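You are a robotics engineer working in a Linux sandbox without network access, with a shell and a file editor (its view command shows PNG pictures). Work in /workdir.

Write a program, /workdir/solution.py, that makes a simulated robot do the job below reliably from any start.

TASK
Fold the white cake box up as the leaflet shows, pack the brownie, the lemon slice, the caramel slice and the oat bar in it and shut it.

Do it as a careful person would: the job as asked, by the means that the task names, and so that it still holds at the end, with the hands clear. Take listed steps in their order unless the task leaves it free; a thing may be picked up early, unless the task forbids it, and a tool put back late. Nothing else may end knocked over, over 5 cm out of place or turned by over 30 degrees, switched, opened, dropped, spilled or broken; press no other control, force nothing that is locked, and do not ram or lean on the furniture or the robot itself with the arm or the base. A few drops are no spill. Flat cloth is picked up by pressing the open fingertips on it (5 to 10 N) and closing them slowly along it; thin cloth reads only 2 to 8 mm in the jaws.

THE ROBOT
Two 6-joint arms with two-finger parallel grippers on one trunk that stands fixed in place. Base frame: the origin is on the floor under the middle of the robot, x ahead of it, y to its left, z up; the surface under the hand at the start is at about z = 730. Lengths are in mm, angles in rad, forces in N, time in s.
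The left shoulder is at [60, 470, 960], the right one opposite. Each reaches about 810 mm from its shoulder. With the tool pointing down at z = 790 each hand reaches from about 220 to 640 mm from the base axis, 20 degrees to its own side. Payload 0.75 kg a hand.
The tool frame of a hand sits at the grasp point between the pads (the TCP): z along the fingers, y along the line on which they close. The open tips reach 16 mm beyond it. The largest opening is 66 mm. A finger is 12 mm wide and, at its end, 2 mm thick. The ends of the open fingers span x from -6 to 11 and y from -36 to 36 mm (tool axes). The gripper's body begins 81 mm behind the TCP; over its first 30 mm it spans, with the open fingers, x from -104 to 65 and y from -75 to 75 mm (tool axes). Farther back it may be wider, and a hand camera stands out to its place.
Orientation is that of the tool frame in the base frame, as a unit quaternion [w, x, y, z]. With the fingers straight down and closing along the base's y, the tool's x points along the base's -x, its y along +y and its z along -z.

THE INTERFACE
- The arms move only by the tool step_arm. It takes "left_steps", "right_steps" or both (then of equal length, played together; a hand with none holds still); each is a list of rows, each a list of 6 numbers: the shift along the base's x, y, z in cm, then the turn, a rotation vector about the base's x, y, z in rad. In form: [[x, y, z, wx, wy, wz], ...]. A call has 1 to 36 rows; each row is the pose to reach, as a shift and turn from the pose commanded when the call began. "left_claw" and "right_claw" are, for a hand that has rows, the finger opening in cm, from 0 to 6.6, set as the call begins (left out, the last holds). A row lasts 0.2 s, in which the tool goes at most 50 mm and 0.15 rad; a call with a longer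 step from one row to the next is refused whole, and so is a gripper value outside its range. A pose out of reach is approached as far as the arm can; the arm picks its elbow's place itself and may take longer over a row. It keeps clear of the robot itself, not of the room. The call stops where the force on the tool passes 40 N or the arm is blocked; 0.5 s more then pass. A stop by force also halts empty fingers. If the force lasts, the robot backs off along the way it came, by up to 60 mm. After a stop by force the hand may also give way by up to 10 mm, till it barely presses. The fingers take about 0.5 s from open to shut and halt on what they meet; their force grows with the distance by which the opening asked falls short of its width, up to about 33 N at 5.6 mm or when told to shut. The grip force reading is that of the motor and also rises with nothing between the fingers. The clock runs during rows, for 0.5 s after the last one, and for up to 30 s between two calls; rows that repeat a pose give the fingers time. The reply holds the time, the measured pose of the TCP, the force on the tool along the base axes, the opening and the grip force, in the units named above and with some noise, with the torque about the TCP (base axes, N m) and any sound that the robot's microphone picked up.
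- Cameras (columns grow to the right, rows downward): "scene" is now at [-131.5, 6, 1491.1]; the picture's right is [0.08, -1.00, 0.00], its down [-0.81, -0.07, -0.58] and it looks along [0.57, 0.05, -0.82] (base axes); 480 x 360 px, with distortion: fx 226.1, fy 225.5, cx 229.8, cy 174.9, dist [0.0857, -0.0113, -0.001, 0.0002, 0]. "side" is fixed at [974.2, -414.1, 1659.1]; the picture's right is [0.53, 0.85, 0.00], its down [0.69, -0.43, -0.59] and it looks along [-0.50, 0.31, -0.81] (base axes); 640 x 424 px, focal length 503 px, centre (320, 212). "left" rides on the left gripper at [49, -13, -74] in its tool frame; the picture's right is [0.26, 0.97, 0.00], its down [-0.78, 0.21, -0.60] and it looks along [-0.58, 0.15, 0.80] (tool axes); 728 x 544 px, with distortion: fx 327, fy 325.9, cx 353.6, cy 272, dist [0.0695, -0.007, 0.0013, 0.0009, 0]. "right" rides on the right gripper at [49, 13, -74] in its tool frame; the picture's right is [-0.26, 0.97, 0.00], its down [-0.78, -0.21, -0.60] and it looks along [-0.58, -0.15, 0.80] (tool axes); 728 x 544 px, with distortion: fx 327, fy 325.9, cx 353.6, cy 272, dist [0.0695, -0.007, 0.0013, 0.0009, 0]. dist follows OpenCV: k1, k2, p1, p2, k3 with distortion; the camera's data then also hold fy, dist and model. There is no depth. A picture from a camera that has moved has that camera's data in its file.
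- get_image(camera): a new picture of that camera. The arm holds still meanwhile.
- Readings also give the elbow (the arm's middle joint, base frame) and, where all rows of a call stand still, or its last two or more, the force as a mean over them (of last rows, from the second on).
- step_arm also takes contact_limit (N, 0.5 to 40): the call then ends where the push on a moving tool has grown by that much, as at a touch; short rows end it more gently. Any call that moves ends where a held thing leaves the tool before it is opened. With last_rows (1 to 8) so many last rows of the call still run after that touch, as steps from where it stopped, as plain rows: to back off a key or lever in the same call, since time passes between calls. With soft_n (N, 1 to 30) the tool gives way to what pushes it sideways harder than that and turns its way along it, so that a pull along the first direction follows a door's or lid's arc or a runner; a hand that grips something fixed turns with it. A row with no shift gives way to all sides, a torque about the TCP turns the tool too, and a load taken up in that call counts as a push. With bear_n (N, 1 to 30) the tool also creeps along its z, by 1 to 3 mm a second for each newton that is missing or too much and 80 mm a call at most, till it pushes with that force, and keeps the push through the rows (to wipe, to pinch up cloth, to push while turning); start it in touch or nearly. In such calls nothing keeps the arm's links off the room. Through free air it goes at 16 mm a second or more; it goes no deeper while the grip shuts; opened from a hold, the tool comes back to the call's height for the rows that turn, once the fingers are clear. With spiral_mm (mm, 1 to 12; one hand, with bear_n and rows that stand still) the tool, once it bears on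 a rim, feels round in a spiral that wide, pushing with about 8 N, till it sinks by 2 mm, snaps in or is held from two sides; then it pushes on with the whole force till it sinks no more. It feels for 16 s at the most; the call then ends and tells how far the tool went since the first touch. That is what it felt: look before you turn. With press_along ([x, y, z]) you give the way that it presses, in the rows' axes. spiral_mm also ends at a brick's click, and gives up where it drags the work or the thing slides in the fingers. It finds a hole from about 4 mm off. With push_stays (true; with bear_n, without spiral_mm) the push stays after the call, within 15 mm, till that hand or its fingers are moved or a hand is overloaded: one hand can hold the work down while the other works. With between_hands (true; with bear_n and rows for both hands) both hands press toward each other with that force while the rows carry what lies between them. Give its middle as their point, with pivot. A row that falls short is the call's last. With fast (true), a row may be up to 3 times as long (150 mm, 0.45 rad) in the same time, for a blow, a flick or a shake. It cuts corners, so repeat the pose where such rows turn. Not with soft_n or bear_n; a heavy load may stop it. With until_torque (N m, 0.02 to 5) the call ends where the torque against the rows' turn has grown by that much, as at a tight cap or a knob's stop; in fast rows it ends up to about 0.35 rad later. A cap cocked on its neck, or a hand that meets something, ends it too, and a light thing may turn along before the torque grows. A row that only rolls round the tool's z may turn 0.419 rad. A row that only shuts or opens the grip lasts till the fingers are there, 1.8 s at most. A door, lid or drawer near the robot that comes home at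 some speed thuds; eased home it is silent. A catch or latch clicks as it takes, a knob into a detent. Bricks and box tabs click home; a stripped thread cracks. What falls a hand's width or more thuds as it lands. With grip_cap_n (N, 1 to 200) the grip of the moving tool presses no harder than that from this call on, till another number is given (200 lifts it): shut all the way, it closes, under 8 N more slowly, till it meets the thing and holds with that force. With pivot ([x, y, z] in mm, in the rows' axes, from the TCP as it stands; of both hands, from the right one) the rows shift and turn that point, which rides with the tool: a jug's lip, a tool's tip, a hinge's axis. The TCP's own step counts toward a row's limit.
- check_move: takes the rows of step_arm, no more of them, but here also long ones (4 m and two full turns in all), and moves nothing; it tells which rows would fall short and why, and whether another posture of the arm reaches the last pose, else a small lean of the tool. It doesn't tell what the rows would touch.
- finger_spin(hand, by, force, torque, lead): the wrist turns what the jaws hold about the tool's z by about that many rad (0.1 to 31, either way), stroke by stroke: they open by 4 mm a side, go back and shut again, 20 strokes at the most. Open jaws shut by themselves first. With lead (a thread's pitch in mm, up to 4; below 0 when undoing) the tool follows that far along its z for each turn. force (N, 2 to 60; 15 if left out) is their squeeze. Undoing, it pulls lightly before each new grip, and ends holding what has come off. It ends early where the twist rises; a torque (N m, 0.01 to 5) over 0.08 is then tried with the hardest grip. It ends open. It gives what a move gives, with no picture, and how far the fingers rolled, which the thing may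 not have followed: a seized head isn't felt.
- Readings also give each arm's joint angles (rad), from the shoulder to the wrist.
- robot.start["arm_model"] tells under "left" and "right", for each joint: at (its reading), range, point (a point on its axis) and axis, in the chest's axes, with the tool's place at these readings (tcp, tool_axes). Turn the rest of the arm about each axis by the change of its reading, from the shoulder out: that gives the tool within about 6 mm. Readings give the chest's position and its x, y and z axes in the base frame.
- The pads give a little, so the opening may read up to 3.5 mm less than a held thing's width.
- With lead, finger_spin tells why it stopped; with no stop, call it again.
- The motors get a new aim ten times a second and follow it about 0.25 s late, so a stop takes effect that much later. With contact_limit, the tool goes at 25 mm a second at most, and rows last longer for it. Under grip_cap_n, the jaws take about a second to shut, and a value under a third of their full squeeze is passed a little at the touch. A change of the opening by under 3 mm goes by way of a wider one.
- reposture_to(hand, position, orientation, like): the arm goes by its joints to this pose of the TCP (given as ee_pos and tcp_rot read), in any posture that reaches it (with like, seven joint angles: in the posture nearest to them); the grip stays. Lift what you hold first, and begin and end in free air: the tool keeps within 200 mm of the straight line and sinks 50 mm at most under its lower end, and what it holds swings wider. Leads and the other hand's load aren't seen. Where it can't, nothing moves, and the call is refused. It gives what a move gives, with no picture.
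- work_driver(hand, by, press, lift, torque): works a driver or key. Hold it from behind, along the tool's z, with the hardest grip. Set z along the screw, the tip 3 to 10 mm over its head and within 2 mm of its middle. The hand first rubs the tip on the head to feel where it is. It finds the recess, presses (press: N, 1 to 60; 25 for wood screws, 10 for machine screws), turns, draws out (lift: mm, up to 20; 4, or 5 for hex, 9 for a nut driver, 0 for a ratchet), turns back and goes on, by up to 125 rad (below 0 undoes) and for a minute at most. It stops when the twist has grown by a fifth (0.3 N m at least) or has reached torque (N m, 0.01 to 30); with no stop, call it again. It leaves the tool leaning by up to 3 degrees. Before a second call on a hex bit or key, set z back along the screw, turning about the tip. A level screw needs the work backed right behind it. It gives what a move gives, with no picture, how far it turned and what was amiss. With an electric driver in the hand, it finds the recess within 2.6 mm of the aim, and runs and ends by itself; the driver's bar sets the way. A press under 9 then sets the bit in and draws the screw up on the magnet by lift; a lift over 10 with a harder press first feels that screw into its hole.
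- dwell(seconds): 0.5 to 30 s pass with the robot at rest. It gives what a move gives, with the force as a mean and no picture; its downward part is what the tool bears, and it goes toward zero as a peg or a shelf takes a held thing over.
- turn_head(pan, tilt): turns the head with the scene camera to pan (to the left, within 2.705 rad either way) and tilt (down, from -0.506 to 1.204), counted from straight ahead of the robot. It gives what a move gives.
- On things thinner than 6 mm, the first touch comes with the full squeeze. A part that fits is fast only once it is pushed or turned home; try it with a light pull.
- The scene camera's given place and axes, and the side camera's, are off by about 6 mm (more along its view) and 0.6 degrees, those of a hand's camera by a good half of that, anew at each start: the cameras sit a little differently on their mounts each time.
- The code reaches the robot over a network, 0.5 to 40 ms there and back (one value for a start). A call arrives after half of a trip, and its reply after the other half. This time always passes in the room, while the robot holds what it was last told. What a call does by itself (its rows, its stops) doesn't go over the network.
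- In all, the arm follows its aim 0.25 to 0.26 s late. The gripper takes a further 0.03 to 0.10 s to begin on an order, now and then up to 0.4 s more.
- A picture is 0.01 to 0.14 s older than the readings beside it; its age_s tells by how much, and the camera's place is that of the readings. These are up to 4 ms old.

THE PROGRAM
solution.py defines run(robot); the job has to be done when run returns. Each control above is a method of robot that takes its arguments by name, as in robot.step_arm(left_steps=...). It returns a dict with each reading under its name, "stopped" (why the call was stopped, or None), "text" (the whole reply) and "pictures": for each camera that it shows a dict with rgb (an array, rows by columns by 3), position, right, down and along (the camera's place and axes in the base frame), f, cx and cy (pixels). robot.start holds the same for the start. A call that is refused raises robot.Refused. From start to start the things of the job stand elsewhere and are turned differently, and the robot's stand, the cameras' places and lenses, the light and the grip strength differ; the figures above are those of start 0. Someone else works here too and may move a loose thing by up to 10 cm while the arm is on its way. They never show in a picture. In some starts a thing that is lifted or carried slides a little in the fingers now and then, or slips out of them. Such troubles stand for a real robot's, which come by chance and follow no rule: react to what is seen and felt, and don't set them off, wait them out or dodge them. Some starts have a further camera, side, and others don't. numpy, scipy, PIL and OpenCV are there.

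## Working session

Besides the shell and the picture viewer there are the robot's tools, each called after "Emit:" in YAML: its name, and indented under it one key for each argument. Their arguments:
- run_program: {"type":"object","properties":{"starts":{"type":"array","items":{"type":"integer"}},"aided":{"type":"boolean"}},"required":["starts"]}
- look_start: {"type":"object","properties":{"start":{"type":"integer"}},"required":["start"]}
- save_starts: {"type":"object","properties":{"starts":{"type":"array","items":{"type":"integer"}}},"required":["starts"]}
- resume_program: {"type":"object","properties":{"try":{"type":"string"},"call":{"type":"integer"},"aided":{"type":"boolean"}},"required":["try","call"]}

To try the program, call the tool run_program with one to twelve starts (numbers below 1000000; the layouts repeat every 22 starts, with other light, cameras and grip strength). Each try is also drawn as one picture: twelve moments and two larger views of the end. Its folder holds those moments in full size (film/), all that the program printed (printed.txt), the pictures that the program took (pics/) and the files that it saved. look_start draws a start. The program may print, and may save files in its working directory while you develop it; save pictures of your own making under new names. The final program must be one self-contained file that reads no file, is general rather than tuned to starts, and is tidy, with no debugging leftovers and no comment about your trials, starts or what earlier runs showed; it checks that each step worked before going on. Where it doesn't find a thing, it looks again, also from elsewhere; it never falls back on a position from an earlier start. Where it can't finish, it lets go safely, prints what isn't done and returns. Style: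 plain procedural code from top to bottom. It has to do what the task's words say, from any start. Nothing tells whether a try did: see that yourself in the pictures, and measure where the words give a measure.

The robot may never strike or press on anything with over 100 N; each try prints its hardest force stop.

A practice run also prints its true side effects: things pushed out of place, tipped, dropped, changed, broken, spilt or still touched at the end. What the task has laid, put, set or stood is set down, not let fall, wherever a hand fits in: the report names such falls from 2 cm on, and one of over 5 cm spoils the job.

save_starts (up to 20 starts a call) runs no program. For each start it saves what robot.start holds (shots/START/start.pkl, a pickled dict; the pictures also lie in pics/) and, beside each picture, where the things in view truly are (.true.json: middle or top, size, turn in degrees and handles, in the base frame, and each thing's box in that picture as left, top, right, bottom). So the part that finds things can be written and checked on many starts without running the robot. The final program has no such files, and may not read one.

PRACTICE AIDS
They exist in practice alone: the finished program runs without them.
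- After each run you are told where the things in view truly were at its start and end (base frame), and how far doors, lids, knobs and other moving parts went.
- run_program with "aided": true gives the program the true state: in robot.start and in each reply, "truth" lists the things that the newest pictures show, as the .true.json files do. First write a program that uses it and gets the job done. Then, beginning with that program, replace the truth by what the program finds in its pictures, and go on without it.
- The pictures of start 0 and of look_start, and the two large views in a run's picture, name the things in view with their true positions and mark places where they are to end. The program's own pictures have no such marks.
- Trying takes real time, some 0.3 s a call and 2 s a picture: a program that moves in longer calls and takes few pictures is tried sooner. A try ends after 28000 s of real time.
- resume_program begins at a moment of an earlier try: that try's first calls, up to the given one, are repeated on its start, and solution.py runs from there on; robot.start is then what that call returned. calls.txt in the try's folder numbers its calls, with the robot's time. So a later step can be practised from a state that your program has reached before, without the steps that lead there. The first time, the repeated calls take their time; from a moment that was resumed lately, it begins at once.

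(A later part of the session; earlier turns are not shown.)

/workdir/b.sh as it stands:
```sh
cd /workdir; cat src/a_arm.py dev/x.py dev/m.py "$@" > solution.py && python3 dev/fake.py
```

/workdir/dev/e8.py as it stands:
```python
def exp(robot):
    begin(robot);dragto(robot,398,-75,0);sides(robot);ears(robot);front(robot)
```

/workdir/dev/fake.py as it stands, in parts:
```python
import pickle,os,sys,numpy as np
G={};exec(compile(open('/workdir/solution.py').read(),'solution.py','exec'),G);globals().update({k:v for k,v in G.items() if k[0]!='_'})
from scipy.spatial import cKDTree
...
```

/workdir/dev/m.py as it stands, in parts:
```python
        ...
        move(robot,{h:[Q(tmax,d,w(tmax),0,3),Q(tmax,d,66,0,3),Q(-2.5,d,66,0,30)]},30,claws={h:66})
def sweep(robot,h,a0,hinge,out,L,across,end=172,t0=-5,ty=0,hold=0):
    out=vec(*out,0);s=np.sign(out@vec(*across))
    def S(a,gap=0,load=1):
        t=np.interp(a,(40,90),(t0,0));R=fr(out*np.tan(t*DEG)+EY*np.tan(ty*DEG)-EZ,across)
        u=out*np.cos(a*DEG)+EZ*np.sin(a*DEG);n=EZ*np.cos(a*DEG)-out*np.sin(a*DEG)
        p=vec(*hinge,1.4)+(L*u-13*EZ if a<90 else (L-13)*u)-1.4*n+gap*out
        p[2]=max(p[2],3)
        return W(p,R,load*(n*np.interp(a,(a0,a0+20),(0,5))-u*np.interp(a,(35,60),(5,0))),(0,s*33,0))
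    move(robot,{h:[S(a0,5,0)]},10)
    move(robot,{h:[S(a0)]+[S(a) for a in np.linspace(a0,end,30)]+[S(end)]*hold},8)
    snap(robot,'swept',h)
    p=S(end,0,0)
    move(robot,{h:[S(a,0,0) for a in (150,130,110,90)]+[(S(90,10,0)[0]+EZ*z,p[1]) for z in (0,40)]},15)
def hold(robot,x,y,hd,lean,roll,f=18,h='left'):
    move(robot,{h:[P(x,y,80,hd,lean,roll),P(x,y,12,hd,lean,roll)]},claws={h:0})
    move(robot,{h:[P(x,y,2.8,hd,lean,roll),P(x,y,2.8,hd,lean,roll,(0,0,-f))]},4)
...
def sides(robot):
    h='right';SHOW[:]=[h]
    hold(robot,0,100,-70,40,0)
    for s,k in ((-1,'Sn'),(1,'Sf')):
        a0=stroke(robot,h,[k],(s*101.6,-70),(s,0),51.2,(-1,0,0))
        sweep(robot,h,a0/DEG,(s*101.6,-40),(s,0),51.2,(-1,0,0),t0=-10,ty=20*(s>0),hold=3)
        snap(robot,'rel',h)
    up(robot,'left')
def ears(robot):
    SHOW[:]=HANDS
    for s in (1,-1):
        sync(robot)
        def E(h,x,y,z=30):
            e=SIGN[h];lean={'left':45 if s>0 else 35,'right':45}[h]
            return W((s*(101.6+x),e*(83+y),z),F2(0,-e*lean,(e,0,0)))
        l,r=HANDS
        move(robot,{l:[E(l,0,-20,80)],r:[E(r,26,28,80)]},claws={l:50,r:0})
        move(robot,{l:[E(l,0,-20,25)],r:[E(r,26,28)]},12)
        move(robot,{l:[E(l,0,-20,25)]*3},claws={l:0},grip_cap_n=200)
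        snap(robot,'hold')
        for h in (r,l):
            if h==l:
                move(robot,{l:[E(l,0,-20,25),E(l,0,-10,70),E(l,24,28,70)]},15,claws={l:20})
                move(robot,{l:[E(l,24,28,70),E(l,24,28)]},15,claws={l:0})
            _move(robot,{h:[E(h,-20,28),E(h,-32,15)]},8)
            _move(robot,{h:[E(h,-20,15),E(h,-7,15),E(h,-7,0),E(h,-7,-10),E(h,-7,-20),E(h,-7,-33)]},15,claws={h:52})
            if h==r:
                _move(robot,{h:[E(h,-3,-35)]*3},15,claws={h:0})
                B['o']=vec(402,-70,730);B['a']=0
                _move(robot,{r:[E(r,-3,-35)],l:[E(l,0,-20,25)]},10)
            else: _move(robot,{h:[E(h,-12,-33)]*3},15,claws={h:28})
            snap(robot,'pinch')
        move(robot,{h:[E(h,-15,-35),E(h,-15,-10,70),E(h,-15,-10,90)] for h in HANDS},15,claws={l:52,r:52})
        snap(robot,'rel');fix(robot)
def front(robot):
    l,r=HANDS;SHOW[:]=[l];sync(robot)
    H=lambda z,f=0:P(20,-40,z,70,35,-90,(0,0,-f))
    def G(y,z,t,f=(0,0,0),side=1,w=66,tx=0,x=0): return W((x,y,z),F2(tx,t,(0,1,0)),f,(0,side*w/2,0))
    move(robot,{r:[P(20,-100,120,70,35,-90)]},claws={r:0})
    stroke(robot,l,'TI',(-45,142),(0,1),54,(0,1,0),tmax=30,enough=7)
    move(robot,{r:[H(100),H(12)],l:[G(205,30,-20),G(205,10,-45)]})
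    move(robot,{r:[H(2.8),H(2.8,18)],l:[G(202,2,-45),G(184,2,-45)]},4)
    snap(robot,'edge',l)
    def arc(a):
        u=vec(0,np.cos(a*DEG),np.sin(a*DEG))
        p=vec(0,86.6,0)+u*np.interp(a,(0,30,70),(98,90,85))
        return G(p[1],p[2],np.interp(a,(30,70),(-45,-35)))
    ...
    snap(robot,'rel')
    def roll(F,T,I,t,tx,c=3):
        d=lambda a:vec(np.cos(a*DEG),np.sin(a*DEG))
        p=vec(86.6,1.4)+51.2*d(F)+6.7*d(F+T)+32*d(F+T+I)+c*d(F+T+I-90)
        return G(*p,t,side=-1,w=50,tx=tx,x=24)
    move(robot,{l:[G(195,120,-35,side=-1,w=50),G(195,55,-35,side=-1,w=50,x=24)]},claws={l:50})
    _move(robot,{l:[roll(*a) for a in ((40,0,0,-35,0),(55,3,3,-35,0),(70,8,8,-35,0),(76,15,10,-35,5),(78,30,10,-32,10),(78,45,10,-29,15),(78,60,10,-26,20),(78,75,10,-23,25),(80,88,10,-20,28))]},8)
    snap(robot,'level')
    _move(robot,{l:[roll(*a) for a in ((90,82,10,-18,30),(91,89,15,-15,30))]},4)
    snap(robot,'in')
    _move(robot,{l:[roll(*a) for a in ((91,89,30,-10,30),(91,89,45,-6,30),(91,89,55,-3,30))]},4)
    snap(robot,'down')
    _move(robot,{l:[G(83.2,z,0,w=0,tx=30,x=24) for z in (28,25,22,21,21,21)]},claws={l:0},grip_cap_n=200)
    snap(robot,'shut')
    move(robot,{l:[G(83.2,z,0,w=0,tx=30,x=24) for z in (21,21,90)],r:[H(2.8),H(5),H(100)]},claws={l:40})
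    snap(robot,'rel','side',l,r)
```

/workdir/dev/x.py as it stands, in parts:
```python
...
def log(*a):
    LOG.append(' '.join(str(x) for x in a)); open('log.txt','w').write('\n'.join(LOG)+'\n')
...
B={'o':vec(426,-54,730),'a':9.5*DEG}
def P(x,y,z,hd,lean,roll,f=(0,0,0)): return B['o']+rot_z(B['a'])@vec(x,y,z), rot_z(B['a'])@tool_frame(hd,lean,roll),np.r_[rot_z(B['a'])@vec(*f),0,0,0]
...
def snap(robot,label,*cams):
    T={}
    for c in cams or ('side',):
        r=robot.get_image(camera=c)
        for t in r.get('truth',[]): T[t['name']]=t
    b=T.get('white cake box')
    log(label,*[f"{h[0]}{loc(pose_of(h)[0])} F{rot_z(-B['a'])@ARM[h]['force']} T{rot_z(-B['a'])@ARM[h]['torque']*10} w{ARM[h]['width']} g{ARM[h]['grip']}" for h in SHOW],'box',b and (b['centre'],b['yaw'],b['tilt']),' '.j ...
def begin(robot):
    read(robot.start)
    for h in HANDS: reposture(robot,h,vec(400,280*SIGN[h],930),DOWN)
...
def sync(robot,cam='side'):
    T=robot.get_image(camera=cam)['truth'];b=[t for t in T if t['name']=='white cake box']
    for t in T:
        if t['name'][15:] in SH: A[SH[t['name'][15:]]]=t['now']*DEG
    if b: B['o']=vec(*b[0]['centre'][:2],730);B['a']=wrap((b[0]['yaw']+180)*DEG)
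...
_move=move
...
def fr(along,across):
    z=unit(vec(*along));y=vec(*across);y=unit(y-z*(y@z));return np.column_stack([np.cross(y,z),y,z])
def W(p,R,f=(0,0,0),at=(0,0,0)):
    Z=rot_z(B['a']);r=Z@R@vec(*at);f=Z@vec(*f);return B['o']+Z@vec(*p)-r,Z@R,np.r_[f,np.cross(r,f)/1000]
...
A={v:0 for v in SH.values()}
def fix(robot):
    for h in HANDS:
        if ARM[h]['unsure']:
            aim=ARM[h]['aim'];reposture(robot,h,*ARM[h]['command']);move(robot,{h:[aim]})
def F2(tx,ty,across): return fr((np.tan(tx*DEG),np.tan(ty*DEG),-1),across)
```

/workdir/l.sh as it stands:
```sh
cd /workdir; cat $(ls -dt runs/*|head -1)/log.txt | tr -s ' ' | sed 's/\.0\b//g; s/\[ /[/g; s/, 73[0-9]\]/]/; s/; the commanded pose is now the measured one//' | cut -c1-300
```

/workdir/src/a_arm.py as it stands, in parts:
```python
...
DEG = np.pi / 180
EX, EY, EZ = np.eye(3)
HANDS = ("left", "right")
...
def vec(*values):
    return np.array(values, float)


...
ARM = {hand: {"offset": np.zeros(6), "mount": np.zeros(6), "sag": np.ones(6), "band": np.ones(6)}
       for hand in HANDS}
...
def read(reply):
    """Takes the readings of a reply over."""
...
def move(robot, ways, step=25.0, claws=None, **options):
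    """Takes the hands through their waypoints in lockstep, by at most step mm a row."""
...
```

```bash
cd /workdir && ./l.sh | grep -v '^hold\|^pinch'
```

```text
['Sn'] 0
top r[-114.4 -70.6 21.6] F[-7.2 -5. 26.3] T[-1.1 -4.8 -0.9] w55.6 g7.8 box ([403, -73], -178, 0) Sn=50
['Sn'] 20
FAIL stop
end r[-40.6 -41.7 24.6] F[-1.6 -0.4 5.2] T[-0.5 2.5 0.3] w66.1 g0.1 box ([404, -73], -178, 0) Sn=141 Efn=-12 Eff=1 Ebn=-12 stopped in row 31 (right hand): the force on the tool passed its limit at 40 N (the readings are from after the stop)[]
```

```bash
cd /workdir && sed -i 's/+\[S(end)\]\*hold},8)/},8)\n    if hold: robot.dwell(seconds=hold)/; s/ty=20\*(s>0),hold=3/ty=20*(s>0),hold=20,end=146/; s/(s\*101.6,-40)/(s*101.6,-55)/' dev/m.py; ./b.sh dev/e8.py
```

```text
dry ok 149 {'gap': (20, 42, 'swept r[-24.'), 'low': (5, 17)} []
```

Emit:
run_program:
  starts: [13]
  aided: true

```text
start 13: the program ran to its end; ended at 219 s after 125 calls; force stops 0; side effects: bake box inner is still touched; picture: runs/038_start13/film.png
truly, at the start (base frame, mm): white cake box middle [426.0, -54.0, 731.0], turned -171.0 degrees; brownie middle [276.0, 260.0, 746.0], turned -93.0 degrees; white cake box inside top [426.0, -56.0, 733.0], turned -171.0 degrees; lemon slice middle [348.0, 259.0, 744.0], turned -98.0 degrees; caramel slice middle [420.0, 253.0, 745.0], turned -100.0 degrees; oat bar middle [491.0, 239.0, 745.0], turned -94.0 degrees; chimney biscuit middle [468.0, 478.0, 766.0], turned -90.0 degrees; white cake box right front ear middle [282.0, 36.0, 731.0], turned to -0.0 degrees (shut 90.0, open 0.0); white cake box right side middle [300.0, -75.0, 731.0], turned to 0.0 degrees (shut 90.0, open 0.0); forked tree biscuit middle [516.0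, 478.0, 776.0], turned -90.0 degrees; forked tree biscuit middle [564.0, 478.0, 776.0], turned -90.0 degrees; white cake box front wall middle [407.0, 57.0, 731.0], turned to -0.0 degrees (shut 90.0, open 0.0); white cake box wall top middle [402.0, 85.0, 731.0], turned to -0.0 degrees (shut 90.0, open 0.0); snowman biscuit middle [516.0, 563.0, 775.0], turned -90.0 degrees; white cake box right back ear middle [319.0, -185.0, 731.0], turned to 0.0 degrees (shut 90.0, open 0.0); fence biscuit middle [468.0, 563.0, 760.0], turned -90.0 degrees
truly, at the end (base frame, mm): white cake box middle [400.0, -81.0, 731.0], turned -179.0 degrees; brownie middle [276.0, 260.0, 746.0], turned -93.0 degrees; white cake box inside top [400.0, -83.0, 733.0], turned -179.0 degrees; lemon slice middle [348.0, 259.0, 744.0], turned -98.0 degrees; caramel slice middle [420.0, 253.0, 745.0], turned -100.0 degrees; oat bar middle [491.0, 239.0, 745.0], turned -94.0 degrees; white cake box inner wall middle [399.0, 2.0, 806.0], turned to 23.6 degrees (shut 90.0, open 0.0); white cake box wall top middle [398.0, 20.0, 784.0], turned to 34.5 degrees (shut 90.0, open 0.0); white cake box front wall middle [398.0, 13.0, 756.0], turned to 72.4 degrees (shut 90.0, open 0.0); white cake box left front ear middle [475.0, 5.0, 761.0], turned to 86.2 degrees (shut 90.0, open 0.0); white cake box left back ear middle [479.0, -157.0, 760.0], turned to 102.2 degrees (shut 90.0, open 0.0); white cake box left side middle [505.0, -79.0, 757.0], turned to 82.4 degrees (shut 90.0, open 0.0); white cake box right back ear middle [325.0, -160.0, 760.0], turned to 102.4 degrees (shut 90.0, open 0.0); white cake box back wall middle [403.0, -194.0, 731.0], turned to 0.0 degrees (shut 90.0, open 0.0); white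 cake box right side middle [296.0, -83.0, 757.0], turned to 82.4 degrees (shut 90.0, open 0.0); white cake box lid middle [405.0, -300.0, 731.0], turned to -0.0 degrees (shut 90.0, open 0.0)
truly, parts that move: white cake box right front ear turns from 90 (shut) to 0 (open) degrees: -0 at the start, -22.4 to 146.8 on the way, 86.3 at the end; white cake box right side turns from 90 (shut) to 0 (open) degrees: 0 at the start, 0 to 145.7 on the way, 82.4 at the end; white cake box front wall turns from 90 (shut) to 0 (open) degrees: -0 at the start, -0.2 to 94.6 on the way, 72.4 at the end; white cake box wall top turns from 90 (shut) to 0 (open) degrees: -0 at the start, -0 to 50.1 on the way, 34.5 at the end; white cake box right back ear turns from 90 (shut) to 0 (open) degrees: 0 at the start, -22.7 to 172 on the way, 102.4 at the end; white cake box inner wall turns from 90 (shut) to 0 (open) degrees: -0 at the start, -0 to 40.5 on the way, 23.6 at the end; white cake box right lid wing turns from 90 (shut) to 0 (open) degrees: 0 at the start, 0 to 0.4 on the way, 0.4 at the end; white cake box lid turns from 90 (shut) to 0 (open) degrees: 0 at the start, -0.1 to 0.2 on the way, -0 at the end
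```

```bash
cd /workdir && ./l.sh | grep -v '^hold\|^pinch'
```

```text
['Sn'] 0
top r[-114.5 -71.4 21.6] F[-7.8 -6.1 26.1] T[-1. -4.2 -1.3] w54.9 g7.6 box ([404, -73], -178, 0) Sn=50
['Sn'] 20
swept r[-41. -57.9 25.2] F[-14.1 -9.9 15.1] T[0.1 4.9 1.1] w65.9 g0.8 box ([406, -73], -178, 0) Sn=146 Efn=-22 Eff=1 Ebn=-23
rel r[-79.8 -54.4 80.3] F[-1.1 -0.3 -3.1] T[0.1 -1.1 0. ] w65.9 g0 box ([406, -73], -178, 0) Sn=87 Efn=-9 Eff=1 Ebn=-9
['Sf'] 0
top r[109.6 -69.3 18.1] F[4.1 3. 11.8] T[-0.7 1.3 0.1] w44.8 g0.2 box ([406, -73], -178, 0) Sn=87 Sf=4 Efn=-9 Eff=1
['Sf'] 4
top r[116. -72.7 19.7] F[9.8 4.5 9.5] T[1.9 1.5 0.4] w47.2 g4.7 box ([403, -74], -179, 0) Sn=87 Sf=47 Efn=-9 Eff=1
['Sf'] 19
swept r[41.1 -55.6 27.7] F[5.9 0.7 3.3] T[0.5 -3.8 0.4] w65.8 g0.5 box ([401, -75], -180, 0) Sn=87 Sf=138 Efn=-9 Eff=-6 Ebn=-9 Ebf=-6
rel r[80.4 -55. 80.6] F[-0.4 -0.2 -4.7] T[0.6 -0.2 0.1] w65.8 g0 box ([401, -75], -180, 0) Sn=87 Sf=82 Efn=-9 Eff=-1 Ebf=-1
rel l[85.8 73.3 88.9] F[5.1 -4.2 -4.8] T[-0.3 -0.8 0.2] w51.7 g0 r[85.8 -73.8 88.8] F[2.7 2.4 -4.2] T[-0.1 -0.4 0.5] w52.3 g0 box ([407, -52], -179, 0) Sf=80 Eff=77 Ebn=-9 Ebf=103
rel l[-85.4 73.3 89.6] F[1.1 -0.1 -4.4] T[-0.7 -0.8 -0.4] w52.1 g0.1 r[-88.6 -74.7 88.1] F[-1.7 -1.1 -4.3] T[-0.7 -1.1 -0.6] w52.2 g0.1 box ([401, -69], -178, 0) Sn=82 Efn=77 Eff=76 Ebn=103 Ebf=102
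TI 0
top l[-44.6 163.3 16.9] F[-6.7 12.7 26.1] T[-6.6 0.9 -0.4] w58.2 g9.6 box ([401, -67], -178, 0) Sn=82 Efn=100 Eff=76 Ebn=103 Ebf=102 T=15 I=21
TI 5
top l[-44.7 162.3 17.1] F[-5.5 12.9 23.9] T[-7.1 0.6 -0.2] w58.3 g8.5 box ([401, -67], -178, 0) Sn=82 Efn=102 Eff=76 Ebn=102 Ebf=102 T=16 I=27
TI 9
edge l[1.4 163.5 24.3] F[-4.5 5.5 3.1] T[-0.4 -0.2 -0.8] w65.9 g0 box ([402, -69], -178, 0) Sn=82 Sf=80 Efn=77 Eff=76 Ebn=102 Ebf=102 T=2 I=7
a90 l[4.7 62.6 103.5] F[-6.3 9.6 2.9] T[0.1 -0.7 -0.3] w65.9 g0.1 box ([402, -69], -178, 0) Sn=80 Sf=77 Efn=87 Eff=87 Ebn=102 Ebf=102 F=80 T=10 I=16
rel l[0.6 192.2 129.5] F[6.9 -5.1 -2.2] T[0.6 0.8 -0.3] w65.9 g0.1 box ([402, -69], -178, 0) Sn=80 Sf=77 Eff=77 Ebn=102 Ebf=102 F=37 T=3 I=10
level l[32.6 78.9 60.9] F[-5.1 11.5 10.3] T[-3.2 0.4 -1.8] w50 g0.1 box ([402, -69], -178, 0) Sn=78 Sf=77 Efn=114 Eff=109 Ebn=102 Ebf=102 F=94 T=40 I=26
in l[35.6 73.5 59.5] F[-11.5 21.4 19.2] T[-4.5 1.3 -4.1] w48.3 g0 box ([405, -71], -179, 0) Sn=78 Sf=78 Efn=118 Eff=111 Ebn=102 Ebf=102 F=95 T=41 I=33
down l[34.3 73.3 59.7] F[-9.2 15.7 23.1] T[-5.4 1.7 -2.9] w48.2 g0 box ([406, -71], -179, 0) Sn=79 Sf=80 Efn=117 Eff=113 Ebn=102 Ebf=102 F=94 T=41 I=40
shut l[33.9 66.9 60.1] F[-6.7 11.9 25. ] T[-0.4 0.8 -0.1] w0 g19.4 box ([406, -71], -179, 0) Sn=81 Sf=81 Efn=113 Eff=113 Ebn=102 Ebf=102 F=93 T=50 I=32
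rel l[26.2 84.7 90.8] F[-0.4 1.6 -2.9] T[-0.8 -0.2 0.8] w39.8 g0.1 box ([400, -81], -179, 0) Sn=82 Sf=82 Efn=86 Eff=86 Ebn=102 Ebf=102 F=73 T=34 I=24
```

```bash
cd /workdir && cat > dev/e9.py <<'EOF'
def exp(robot):
    begin(robot);sync(robot);h='right';SHOW[:]=[h]
    hold(robot,0,100,-70,40,0)
    s=-1;out=vec(s,0,0);R=fr((0,0,-1),(-1,0,0))
    def S(a,f=0,side=1,z=0):
        u=out*np.cos(a*DEG)+EZ*np.sin(a*DEG);n=EZ*np.cos(a*DEG)-out*np.sin(a*DEG)
        return W(vec(s*101.6,-55,1.4+z)+42*u-1.4*n*side,R,n*f,(0,side*33,0))
    mid=W((s*101.6,-55,43),R)
    move(robot,{h:[W((s*101.6,-55,90),R),mid]},claws={h:66})
    def rec(l):
        sync(robot,h);log(l,round(A['Sn']/DEG,1),ARM[h]['force'])
    rec('start')
    for a,f,t in ((78,0,0),(100,0,0),(65,0,0),(100,0,0),(120,3,0),(135,5,0),(135,5,10),(146,5,10),(146,5,10),(146,5,30),(148,12,10),(150,18,10),(0,0,30),(78,0,0),(100,0,0),(78,0,10)):
        if a>90: move(robot,{h:[S(b,f*(b-90)/(a-90)) for b in np.linspace(90,a,10)]},10)
        elif a: move(robot,{h:[S(b,0,-1) for b in np.linspace(95,a,4)]},10)
        if t: robot.dwell(seconds=t)
        rec(f'{a} f{f} t{t}')
        move(robot,{h:([S(b) for b in np.linspace(a,90,6)] if a>90 else [])+[mid]},12)
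        rec('    ->')
EOF
./b.sh dev/e9.py; grep -n dwell -A6 runs/038_start13/calls.txt | tail -7
```

```text
left pitch after  0 [413.  37. 820.] [-0.83, 0.53, 1.8, -0.95, 0.18, 1.1]
dry ok 78 {'gap': (24, 39, '146 f5 t10 0'), 'low': (6, 4)} []
49:49 117.0 s dwell
50-50 117.0 s get_image
51-51 119.1 s step_arm
52-52 119.2 s get_image
53-53 120.7 s step_arm
54-54 120.7 s get_image
55-55 122.2 s step_arm
```

Emit:
resume_program:
  try: "038_start13"
  call: 53
  aided: true

```text
start 13: the program ran to its end; ended at 333 s after 78 calls; force stops 0; side effects: bake box front is still touched; picture: runs/039_start13/film.png
truly, at the start (base frame, mm): white cake box middle [426.0, -54.0, 731.0], turned -171.0 degrees; brownie middle [276.0, 260.0, 746.0], turned -93.0 degrees; white cake box inside top [426.0, -56.0, 733.0], turned -171.0 degrees; lemon slice middle [348.0, 259.0, 744.0], turned -98.0 degrees; caramel slice middle [420.0, 253.0, 745.0], turned -100.0 degrees; oat bar middle [491.0, 239.0, 745.0], turned -94.0 degrees; chimney biscuit middle [468.0, 478.0, 766.0], turned -90.0 degrees; white cake box right front ear middle [282.0, 36.0, 731.0], turned to -0.0 degrees (shut 90.0, open 0.0); white cake box right side middle [300.0, -75.0, 731.0], turned to 0.0 degrees (shut 90.0, open 0.0); forked tree biscuit middle [516.0, 478.0, 776.0], turned -90.0 degrees; forked tree biscuit middle [564.0, 478.0, 776.0], turned -90.0 degrees; white cake box front wall middle [407.0, 57.0, 731.0], turned to -0.0 degrees (shut 90.0, open 0.0); white cake box wall top middle [402.0, 85.0, 731.0], turned to -0.0 degrees (shut 90.0, open 0.0); snowman biscuit middle [516.0, 563.0, 775.0], turned -90.0 degrees; white cake box right back ear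 middle [319.0, -185.0, 731.0], turned to 0.0 degrees (shut 90.0, open 0.0); fence biscuit middle [468.0, 563.0, 760.0], turned -90.0 degrees
truly, at the end (base frame, mm): white cake box middle [404.0, -75.0, 732.0], turned -179.0 degrees; brownie middle [276.0, 260.0, 746.0], turned -93.0 degrees; white cake box inside top [404.0, -76.0, 733.0], turned -179.0 degrees; lemon slice middle [348.0, 259.0, 744.0], turned -98.0 degrees; caramel slice middle [420.0, 253.0, 745.0], turned -100.0 degrees; oat bar middle [491.0, 239.0, 745.0], turned -94.0 degrees; white cake box front wall middle [402.0, 38.0, 731.0], turned to 0.1 degrees (shut 90.0, open 0.0); white cake box wall top middle [401.0, 67.0, 731.0], turned to 0.4 degrees (shut 90.0, open 0.0); white cake box right side middle [299.0, -76.0, 757.0], turned to 83.3 degrees (shut 90.0, open 0.0); white cake box inner wall middle [401.0, 95.0, 732.0], turned to -0.0 degrees (shut 90.0, open 0.0); white cake box right back ear middle [282.0, -181.0, 755.0], turned to -43.4 degrees (shut 90.0, open 0.0); white cake box left front ear middle [507.0, 40.0, 757.0], turned to -0.6 degrees (shut 90.0, open 0.0); white cake box right front ear middle [278.0, 28.0, 754.0], turned to -43.1 degrees (shut 90.0, open 0.0); white cake box back wall middle [406.0, -187.0, 732.0], turned to -0.2 degrees (shut 90.0, open 0.0); white cake box left side middle [509.0, -73.0, 757.0], turned to 82.2 degrees (shut 90.0, open 0.0); white cake box right lid wing middle [291.0, -299.0, 732.0], turned to 0.1 degrees (shut 90.0, open 0.0)
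truly, parts that move: white cake box right front ear turns from 90 (shut) to 0 (open) degrees: -0 at the start, -76.5 to -0 on the way, -43.1 at the end; white cake box right side turns from 90 (shut) to 0 (open) degrees: 0 at the start, 0 to 161.8 on the way, 83.3 at the end; white cake box front wall turns from 90 (shut) to 0 (open) degrees: -0 at the start, -0.1 to 0.1 on the way, 0.1 at the end; white cake box wall top turns from 90 (shut) to 0 (open) degrees: -0 at the start, -0 to 0.4 on the way, 0.4 at the end; white cake box right back ear turns from 90 (shut) to 0 (open) degrees: 0 at the start, -76.8 to 0.1 on the way, -43.4 at the end; white cake box inner wall turns from 90 (shut) to 0 (open) degrees: -0 at the start, -0 to -0 on the way, -0 at the end; white cake box right lid wing turns from 90 (shut) to 0 (open) degrees: 0 at the start, 0 to 0.2 on the way, 0.1 at the end; white cake box lid turns from 90 (shut) to 0 (open) degrees: 0 at the start, 0 to 0.1 on the way, -0 at the end
```

```bash
cd /workdir && ./l.sh | paste - - 
```

```text
start 86.7 [0.1 0.5 1.4]	78 f0 t0 77.8 [5.1 5.8 -3.4]
 -> 77.6 [-4.7 -5.2 2. ]	100 f0 t0 98.2 [-6.6 -5.3 2.2]
 -> 86.9 [5.2 5.6 -3. ]	65 f0 t0 67 [3.8 5.8 -2.6]
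 -> 69.9 [-4.2 -5.2 2.3]	100 f0 t0 97.7 [-5.1 -6.5 2.4]
 -> 86.9 [4.7 5.6 -4.7]	120 f3 t0 121.8 [-7.1 -4.4 2.6]
 -> 86.9 [4.3 6. -3.9]	135 f5 t0 139.1 [-8.4 -5.7 4.5]
 -> 86.9 [4. 6. -3.3]	135 f5 t10 139.7 [-7.8 -3.9 4.7]
 -> 86.9 [4.1 5.9 -2.7]	146 f5 t10 146.2 [-11.2 -8.5 11.7]
 -> 87.2 [4. 6.1 -3.2]	146 f5 t10 146 [-12.2 -7.3 10.7]
 -> 87.2 [5.5 5.8 -2.9]	146 f5 t30 148 [-11.4 -8.7 12.7]
 -> 88.4 [4.5 5.9 -4.2]	148 f12 t10 158.6 [-15.9 -10.8 24.3]
 -> 94.3 [4.1 5.7 -4. ]	150 f18 t10 161.8 [-12.7 -7.5 23.1]
 -> 96.8 [2.6 4. -3.2]	0 f0 t30 96.8 [2.6 4. -3.2]
 -> 96.8 [-3.7 -6.1 1.8]	78 f0 t0 83.1 [5.5 6.4 -4.5]
 -> 83.2 [-5. -5.2 0.8]	100 f0 t0 99.6 [-5.4 -6.3 1.5]
 -> 96.8 [5.1 6.1 -4. ]	78 f0 t10 83.1 [4.5 6.2 -2.7]
 -> 83.3 [-4.9 -5.1 2. ]	
```

```bash
cd /workdir && python3 - <<'EOF'
s=open('dev/m.py').read()
s=s.replace("t0=-5,ty=0,hold=0):","t0=-5,ty=0,hold=0,fend=5):").replace("np.interp(a,(a0,a0+20),(0,5))","np.interp(a,(a0,a0+20,end-12,end),(0,5,5,fend))")
s=s.replace("(L-13)*u)","(L-11)*u)").replace("L*u-13*EZ","L*u-11*EZ")
s=s.replace('''        sweep(robot,h,a0/DEG,(s*101.6,-55),(s,0),51.2,(-1,0,0),t0=-10,ty=20*(s>0),hold=20,end=146)
        snap(robot,'rel',h)
''','''        for f in (7,11,15):
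            sweep(robot,h,min(80,a0/DEG),(s*101.6,-55),(s,0),51.2,(-1,0,0),t0=-10,ty=20*(s>0),hold=10,end=148,fend=f)
            sync(robot,h);a0=A[k];log(k,a0/DEG)
            if a0>88*DEG: break
''')
s=s.replace("    move(robot,{h:[S(a0,5,0)]},10)","    p=S(a0,6,0);move(robot,{h:[(p[0]+EZ*30,p[1]),p]},15)")
s=s.replace("else: _move(robot,{h:[E(h,-12,-33)]*3},15,claws={h:28})","else: _move(robot,{h:[E(h,-4,-33)]*3},15,claws={h:9})")
s=s.replace('''        snap(robot,'rel');fix(robot)
''','''        snap(robot,'rel');fix(robot);sync(robot)
        move(robot,{l:[E(l,0,40,100)],r:[E(r,0,-80,80),E(r,0,-80,22)]},claws={r:40})
        _move(robot,{r:[E(r,0,-80,22)]*3},claws={r:0})
        move(robot,{r:[E(r,0,-80,22)]*2+[E(r,0,-80,90)]},claws={r:40})
        snap(robot,'square')
''')
open('dev/m.py','w').write(s)
EOF
./b.sh dev/e8.py
```

```text
dry ok 183 {'gap': (20, 42, 'swept r[-20.'), 'low': (5, 17)} []
```

Emit:
run_program:
  starts: [13]
  aided: true

```text
start 13: the program ran to its end; ended at 253 s after 147 calls; force stops 0; side effects: none; picture: runs/040_start13/film.png
truly, at the start (base frame, mm): white cake box middle [426.0, -54.0, 731.0], turned -171.0 degrees; brownie middle [276.0, 260.0, 746.0], turned -93.0 degrees; white cake box inside top [426.0, -56.0, 733.0], turned -171.0 degrees; lemon slice middle [348.0, 259.0, 744.0], turned -98.0 degrees; caramel slice middle [420.0, 253.0, 745.0], turned -100.0 degrees; oat bar middle [491.0, 239.0, 745.0], turned -94.0 degrees; chimney biscuit middle [468.0, 478.0, 766.0], turned -90.0 degrees; white cake box right front ear middle [282.0, 36.0, 731.0], turned to -0.0 degrees (shut 90.0, open 0.0); white cake box right side middle [300.0, -75.0, 731.0], turned to 0.0 degrees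 (shut 90.0, open 0.0); forked tree biscuit middle [516.0, 478.0, 776.0], turned -90.0 degrees; forked tree biscuit middle [564.0, 478.0, 776.0], turned -90.0 degrees; white cake box front wall middle [407.0, 57.0, 731.0], turned to -0.0 degrees (shut 90.0, open 0.0); white cake box wall top middle [402.0, 85.0, 731.0], turned to -0.0 degrees (shut 90.0, open 0.0); snowman biscuit middle [516.0, 563.0, 775.0], turned -90.0 degrees; white cake box right back ear middle [319.0, -185.0, 731.0], turned to 0.0 degrees (shut 90.0, open 0.0); fence biscuit middle [468.0, 563.0, 760.0], turned -90.0 degrees
truly, at the end (base frame, mm): white cake box middle [405.0, -67.0, 731.0], turned -179.0 degrees; brownie middle [276.0, 260.0, 746.0], turned -93.0 degrees; white cake box inside top [405.0, -68.0, 733.0], turned -179.0 degrees; lemon slice middle [348.0, 259.0, 744.0], turned -98.0 degrees; caramel slice middle [420.0, 253.0, 745.0], turned -100.0 degrees; oat bar middle [491.0, 239.0, 745.0], turned -94.0 degrees; white cake box inner wall middle [403.0, 29.0, 791.0], turned to 66.8 degrees (shut 90.0, open 0.0); white cake box wall top middle [403.0, 51.0, 776.0], turned to 31.7 degrees (shut 90.0, open 0.0); white cake box front wall middle [403.0, 35.0, 752.0], turned to 52.9 degrees (shut 90.0, open 0.0); white cake box left front ear middle [476.0, 19.0, 758.0], turned to 88.1 degrees (shut 90.0, open 0.0); white cake box left back ear middle [480.0, -143.0, 758.0], turned to 101.9 degrees (shut 90.0, open 0.0); white cake box left side middle [507.0, -65.0, 757.0], turned to 88.1 degrees (shut 90.0, open 0.0); white cake box back wall middle [406.0, -179.0, 732.0], turned to -0.0 degrees (shut 90.0, open 0.0); white cake box right back ear middle [331.0, -145.0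, 758.0], turned to 102.1 degrees (shut 90.0, open 0.0); white cake box right side middle [302.0, -68.0, 757.0], turned to 88.2 degrees (shut 90.0, open 0.0); white cake box lid middle [408.0, -286.0, 731.0], turned to 0.0 degrees (shut 90.0, open 0.0)
truly, parts that move: white cake box right front ear turns from 90 (shut) to 0 (open) degrees: -0 at the start, -51.5 to 171.6 on the way, 88.3 at the end; white cake box right side turns from 90 (shut) to 0 (open) degrees: 0 at the start, 0 to 154.2 on the way, 88.2 at the end; white cake box front wall turns from 90 (shut) to 0 (open) degrees: -0 at the start, -0.2 to 91.4 on the way, 52.9 at the end; white cake box wall top turns from 90 (shut) to 0 (open) degrees: -0 at the start, -0 to 60.8 on the way, 31.7 at the end; white cake box right back ear turns from 90 (shut) to 0 (open) degrees: 0 at the start, -51.9 to 172 on the way, 102.1 at the end; white cake box inner wall turns from 90 (shut) to 0 (open) degrees: -0 at the start, -0 to 118.7 on the way, 66.8 at the end; white cake box right lid wing turns from 90 (shut) to 0 (open) degrees: 0 at the start, 0 to 0.2 on the way, 0.2 at the end; white cake box lid turns from 90 (shut) to 0 (open) degrees: 0 at the start, -0.1 to 0.3 on the way, 0 at the end
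```

```bash
cd /workdir && ./l.sh | grep -v '^hold\|^pinch' | sed 's/T\[[^]]*\]//g'
```

```text
['Sn'] 0
top r[-113.5 -71.1 21.5] F[-8.2 -6.6 26.1]  w56 g8.1 box ([404, -72], -178, 0) Sn=50
['Sn'] 20
swept r[-39.5 -57.1 26.2] F[-15.4 -11.3 18. ]  w65.9 g0.1 box ([406, -73], -178, 0) Sn=148 Efn=-28 Eff=1 Ebn=-28
Sn 87.8
swept r[-34.1 -57.1 25.5] F[-12.4 -6.5 18.3]  w65.9 g0.2 box ([406, -73], -178, 0) Sn=154 Efn=-52 Eff=1 Ebn=-52
Sn 91.6
['Sf'] 0
top r[109.4 -69.6 18. ] F[3.3 3.2 12.3]  w44.7 g0.1 box ([406, -73], -178, 0) Sn=92 Sf=4 Efn=-25 Eff=1
['Sf'] 4
top r[115.8 -71.5 19.8] F[9.8 5.5 8.1]  w47.5 g6.7 box ([403, -74], -179, 0) Sn=91 Sf=46 Efn=-25 Eff=1
['Sf'] 18
swept r[38.7 -55.4 28.3] F[6.4 0.6 8.5]  w65.9 g0 box ([400, -75], 180, 0) Sn=91 Sf=142 Efn=-25 Eff=-12 Ebn=-25 Ebf=-12
Sf 84
swept r[37.3 -53.8 29.1] F[11.3 3.6 14.3]  w65.9 g0.5 box ([400, -75], 180, 0) Sn=91 Sf=149 Efn=-25 Eff=-31 Ebn=-25 Ebf=-32
Sf 88.6
rel l[85.9 73.7 88.8] F[0.1 -0.8 -3.7]  w51.9 g0 r[85.8 -73.4 88.1] F[1.8 0.8 -3.9]  w52 g0.1 box ([405, -75], -180, 0) Sf=82 Efn=-25 Eff=89 Ebf=103
square l[102.7 124.4 101. ] F[6.7 -3.8 -2.7]  w51.9 g0.1 r[102.2 -3.5 90.2] F[6.8 4.7 -4.3]  w39.6 g0 box ([405, -75], -180, 0) Sn=91 Sf=82 Eff=89 Ebf=103
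rel l[-86.6 72.6 89.2] F[-0.2 0. -4.3]  w51.9 g0 r[-87.2 -73.1 89. ] F[1. 2. -4.1]  w52 g0 box ([402, -64], -179, 0) Sn=84 Efn=89 Eff=88 Ebn=103 Ebf=102
square l[-100.8 122.3 100.6] F[3. -5.7 -2.4]  w51.9 g0 r[-100.7 -2.3 90.2] F[4.2 3.1 -3.3]  w39.8 g0.1 box ([402, -64], -179, 0) Sn=84 Sf=82 Efn=89 Eff=88 Ebn=103 Ebf=102
TI 0
top l[-45.2 162.4 17.1] F[-6. 11.5 23.1]  w58.2 g9.3 box ([402, -63], -179, 0) Sn=85 Efn=100 Eff=88 Ebn=103 Ebf=102 T=17 I=19
TI 6
top l[-44.3 161.2 17. ] F[-3.6 9.7 22.5]  w58.2 g8.2 box ([402, -63], -179, 0) Sn=85 Efn=101 Eff=88 Ebn=102 Ebf=102 T=18 I=24
TI 8
edge l[2.5 164. 24.2] F[-4.5 6.3 6.1]  w65.9 g0.1 box ([405, -63], -179, 0) Sn=85 Sf=82 Efn=89 Eff=88 Ebn=102 Ebf=102 T=4 I=6
a90 l[5.1 64.4 103.7] F[-5.8 8.3 0.8]  w65.9 g0 box ([405, -63], -179, 0) Sn=85 Sf=82 Efn=89 Eff=88 Ebn=102 Ebf=102 F=80 T=11 I=14
rel l[0.9 193.1 129.9] F[7.2 -5.6 -2.3]  w65.9 g0 box ([405, -63], -179, 0) Sn=85 Sf=82 Efn=89 Eff=88 Ebn=102 Ebf=102 F=37 T=5 I=8
level l[32.2 79.7 57.7] F[-4.9 8.7 7.2]  w50 g0.1 box ([405, -63], -179, 0) Sn=85 Sf=82 Efn=104 Eff=98 Ebn=102 Ebf=102 F=91 T=54 I=22
in l[34.5 73.2 52.4] F[-4.5 12. 8.5]  w49.2 g0.1 box ([405, -63], -179, 0) Sn=85 Sf=83 Efn=103 Eff=98 Ebn=102 Ebf=102 F=91 T=53 I=39
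down l[24.2 75.6 34.8] F[-4.3 5.5 4.6]  w50.3 g1 box ([405, -63], -179, 0) Sn=86 Sf=85 Efn=89 Eff=89 Ebn=102 Ebf=102 F=87 T=57 I=70
shut l[26.5 84.1 33.6] F[-11.7 19.5 17.7]  w8 g24.7 box ([406, -64], -179, 0) Sn=88 Sf=88 Efn=90 Eff=90 Ebn=102 Ebf=102 F=90 T=61 I=119
rel l[23.3 82.5 89.6] F[-0.3 0.8 -3.5]  w39.9 g0 box ([405, -67], -179, 0) Sn=88 Sf=88 Efn=88 Eff=88 Ebn=102 Ebf=102 F=53 T=32 I=67
```

```bash
cd /workdir && python3 - <<'EOF'
s=open('dev/m.py').read()
s=s.replace('''    snap(robot,'rel')
    def roll(''','''    snap(robot,'rel')
def rollover(robot):
    l,r=HANDS;SHOW[:]=[l]
    def roll(''')
s=s.replace('''    H=lambda z,f=0:P(20,-40,z,70,35,-90,(0,0,-f))
    def G(y,z,t,f=(0,0,0),side=1,w=66,tx=0,x=0): return W((x,y,z),F2(tx,t,(0,1,0)),f,(0,side*w/2,0))
''','').replace("def front(robot):",'''H=lambda z,f=0:P(20,-40,z,70,35,-90,(0,0,-f))
def G(y,z,t,f=(0,0,0),side=1,w=66,tx=0,x=0): return W((x,y,z),F2(tx,t,(0,1,0)),f,(0,side*w/2,0))
def front(robot):''')
a=s.index("    _move(robot,{l:[roll(*a) for a in ((90,82");b=s.index("    snap(robot,'shut')")
s=s[:a]+'''    K=lambda y,z,t,w,f=(0,0,0):G(y,z,t,f,side=-1,w=w,tx=30,x=24)
    _move(robot,{l:[K(78,53,-20,50,(0,0,-6))]},4)
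    snap(robot,'back')
    _move(robot,{l:[K(55,54,-15,50,(0,-2,-5))]},4)
    snap(robot,'in')
    _move(robot,{l:[K(53,45,-10,50,(0,0,-5)),K(54,35,-5,50,(0,2,-5)),K(56,26,0,50,(0,3,-5))]},4)
    snap(robot,'down')
    for w,z in ((32,22),(24,17),(16,14)):
        _move(robot,{l:[K(88-w,z,0,w,(0,0,-6))]*2},30,claws={l:w},grip_cap_n=200)
        snap(robot,f'w{w}')
    _move(robot,{l:[K(83.2,13,0,0,(0,0,-3))]*3},claws={l:0})
'''+s[b:]
open('dev/m.py','w').write(s)
EOF
cat > dev/e9.py <<'EOF'
def exp(robot):
    begin(robot);B['o']=vec(405,-66,730);B['a']=0;front(robot);rollover(robot)
EOF
./b.sh dev/e9.py; tail -42 runs/040_start13/calls.txt | head -10
```

```text
106 193.9 s get_image
107 194.0 s get_image
108 196.0 s step_arm
109 197.1 s step_arm
110 198.6 s step_arm
111 198.7 s get_image
112 198.7 s get_image
113 203.4 s step_arm
114 208.6 s step_arm
115 208.6 s get_imageTraceback (most recent call last):
  File "/workdir/dev/fake.py", line 38, in <module>
    os.makedirs('/tmp/fk',exist_ok=True);os.chdir('/tmp/fk');f=Fake();G['run'](f);print('dry ok',f.n,WORST,[l for l in G['LOG'] if 'FAIL' in l])
                                                                      ~^^^^^^^
TypeError: 'function' object is not subscriptable
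```

```bash
cd /workdir && sed -i "s/\bG\[/_G[/g; s/^G={}/_G={}/; s/'exec'),G)/'exec'),_G)/; s/in G.items/in _G.items/" dev/fake.py && ./b.sh dev/e9.py
```

```text
dry ok 52 {'gap': (29, 48, 'shut l[28.2 '), 'low': (24, 25)} []
```

Emit:
resume_program:
  try: "040_start13"
  call: 111
  aided: true

```text
start 13: the program ran to its end; ended at 258 s after 46 calls; force stops 0; side effects: none; picture: runs/041_start13/film.png
truly, at the start (base frame, mm): white cake box middle [426.0, -54.0, 731.0], turned -171.0 degrees; brownie middle [276.0, 260.0, 746.0], turned -93.0 degrees; white cake box inside top [426.0, -56.0, 733.0], turned -171.0 degrees; lemon slice middle [348.0, 259.0, 744.0], turned -98.0 degrees; caramel slice middle [420.0, 253.0, 745.0], turned -100.0 degrees; oat bar middle [491.0, 239.0, 745.0], turned -94.0 degrees; chimney biscuit middle [468.0, 478.0, 766.0], turned -90.0 degrees; white cake box right front ear middle [282.0, 36.0, 731.0], turned to -0.0 degrees (shut 90.0, open 0.0); white cake box right side middle [300.0, -75.0, 731.0], turned to 0.0 degrees (shut 90.0, open 0.0); forked tree biscuit middle [516.0, 478.0, 776.0], turned -90.0 degrees; forked tree biscuit middle [564.0, 478.0, 776.0], turned -90.0 degrees; white cake box front wall middle [407.0, 57.0, 731.0], turned to -0.0 degrees (shut 90.0, open 0.0); white cake box wall top middle [402.0, 85.0, 731.0], turned to -0.0 degrees (shut 90.0, open 0.0); snowman biscuit middle [516.0, 563.0, 775.0], turned -90.0 degrees; white cake box right back ear middle [319.0, -185.0, 731.0], turned to 0.0 degrees (shut 90.0, open 0.0); fence biscuit middle [468.0, 563.0, 760.0], turned -90.0 degrees
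truly, at the end (base frame, mm): white cake box middle [406.0, -60.0, 731.0], turned -179.0 degrees; brownie middle [276.0, 260.0, 746.0], turned -93.0 degrees; white cake box inside top [406.0, -61.0, 733.0], turned -179.0 degrees; lemon slice middle [348.0, 259.0, 744.0], turned -98.0 degrees; caramel slice middle [420.0, 253.0, 745.0], turned -100.0 degrees; oat bar middle [491.0, 239.0, 745.0], turned -94.0 degrees; white cake box inner wall middle [405.0, 38.0, 792.0], turned to 39.3 degrees (shut 90.0, open 0.0); white cake box wall top middle [405.0, 59.0, 774.0], turned to 54.0 degrees (shut 90.0, open 0.0); white cake box front wall middle [405.0, 43.0, 751.0], turned to 49.8 degrees (shut 90.0, open 0.0); white cake box left front ear middle [478.0, 25.0, 757.0], turned to 88.6 degrees (shut 90.0, open 0.0); white cake box left back ear middle [481.0, -136.0, 757.0], turned to 102.0 degrees (shut 90.0, open 0.0); white cake box back wall middle [407.0, -172.0, 732.0], turned to 0.1 degrees (shut 90.0, open 0.0); white cake box right back ear middle [334.0, -138.0, 756.0], turned to 102.2 degrees (shut 90.0, open 0.0); white cake box left side middle [508.0, -59.0, 757.0], turned to 89.1 degrees (shut 90.0, open 0.0); white cake box right side middle [305.0, -61.0, 757.0], turned to 91.4 degrees (shut 90.0, open 0.0); white cake box lid middle [408.0, -279.0, 732.0], turned to -0.1 degrees (shut 90.0, open 0.0)
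truly, parts that move: white cake box right front ear turns from 90 (shut) to 0 (open) degrees: -0 at the start, -51.5 to 171.6 on the way, 88.9 at the end; white cake box right side turns from 90 (shut) to 0 (open) degrees: 0 at the start, 0 to 154.2 on the way, 91.4 at the end; white cake box front wall turns from 90 (shut) to 0 (open) degrees: -0 at the start, -0.2 to 91.5 on the way, 49.8 at the end; white cake box wall top turns from 90 (shut) to 0 (open) degrees: -0 at the start, -0 to 97.8 on the way, 54 at the end; white cake box right back ear turns from 90 (shut) to 0 (open) degrees: 0 at the start, -51.9 to 172 on the way, 102.2 at the end; white cake box inner wall turns from 90 (shut) to 0 (open) degrees: -0 at the start, -0 to 80.9 on the way, 39.3 at the end; white cake box right lid wing turns from 90 (shut) to 0 (open) degrees: 0 at the start, 0 to 0.2 on the way, 0.2 at the end; white cake box lid turns from 90 (shut) to 0 (open) degrees: 0 at the start, -0.1 to 0.3 on the way, -0.1 at the end
```

```bash
cd /workdir && ./l.sh | tail -10 | sed 's/T\[[^]]*\]//g; s/Ebn.*Ebf=...//'
```

```text
rel l[-0. 192.9 129.7] F[6. -4.8 -2.1]  w66 g0 box ([404, -64], -179, 0) Sn=85 Sf=82 Efn=89 Eff=88  F=36 T=5 I=8
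level l[32.4 78.3 58.1] F[-3.9 7.8 8. ]  w49.7 g0 box ([404, -64], -179, 0) Sn=84 Sf=82 Efn=105 Eff=100  F=92 T=54 I=22
back l[32.3 101.7 53.8] F[4. -6. 5.]  w50.6 g1.5 box ([404, -64], -179, 0) Sn=85 Sf=85 Efn=88 Eff=86  F=65 T=80 I=22
in l[29.7 82. 46.3] F[-2.3 7.5 5.5]  w49.9 g0 box ([404, -64], -179, 0) Sn=92 Sf=89 Efn=90 Eff=90  F=85 T=88 I=17
down l[24.1 85. 21.7] F[-4.3 5.7 7.1]  w50.2 g1.2 box ([404, -64], -179, 0) Sn=92 Sf=90 Efn=90 Eff=90  F=89 T=98 I=51
w32 l[20.7 74.5 14.7] F[-2.6 5.9 4.2]  w32.8 g0.6 box ([404, -64], -179, 0) Sn=92 Sf=90 Efn=90 Eff=90  F=89 T=96 I=55
w24 l[20.8 76.3 14.1] F[4.3 -8.7 0.7]  w25.2 g4 box ([404, -64], -179, 0) Sn=92 Sf=90 Efn=90 Eff=90  F=90 T=97 I=60
w16 l[20.9 77.9 14.1] F[2.2 -7.3 2.6]  w21.9 g22.2 box ([404, -64], -179, 0) Sn=91 Sf=90 Efn=90 Eff=90  F=89 T=92 I=70
shut l[20.7 79.3 14.5] F[4.5 -9. 0.4]  w19.2 g21.1 box ([404, -64], -179, 0) Sn=91 Sf=90 Efn=90 Eff=90  F=89 T=84 I=81
rel l[25.4 82.5 90.1] F[-0.6 0.2 -4.4]  w39.5 g0 box ([406, -60], -179, 0) Sn=91 Sf=89 Efn=89 Eff=89  F=50 T=54 I=39
```

```bash
cd /workdir && python3 - <<'EOF'
s=open('dev/m.py').read()
a=s.index("    _move(robot,{l:[K(53,45");b=s.index("    move(robot,{l:[G(83.2,z,0,w=0,tx=30,x=24) for z in (21,21,90)]")
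s=s[:a]+'''    _move(robot,{l:[K(53,45,-10,50,(0,0,-4)),K(54,36,-5,50,(0,2,-3)),K(56,27,0,50,(0,3,-2))]},4)
    snap(robot,'down')
    for w,z in ((28,24),(18,23)):
        _move(robot,{l:[K(88-w,z,0,w)]*2},30,claws={l:w},grip_cap_n=200)
        snap(robot,f'w{w}')
    _move(robot,{l:[K(83.2,23,0,0)]*3},claws={l:0})
    snap(robot,'shut')
    _move(robot,{l:[K(83.2,20,0,0,(0,0,-15))]*3})
    snap(robot,'press')
    _move(robot,{l:[K(83.2,20,0,0,(0,0,-15))]*6},claws={l:0},grip_cap_n=7)
    snap(robot,'cap')
'''+s[b:]
open('dev/m.py','w').write(s)
EOF
./b.sh dev/e9.py
```

```text
dry ok 54 {'gap': (27, 50, 'cap l[17.1 8'), 'low': (24, 25)} []
```

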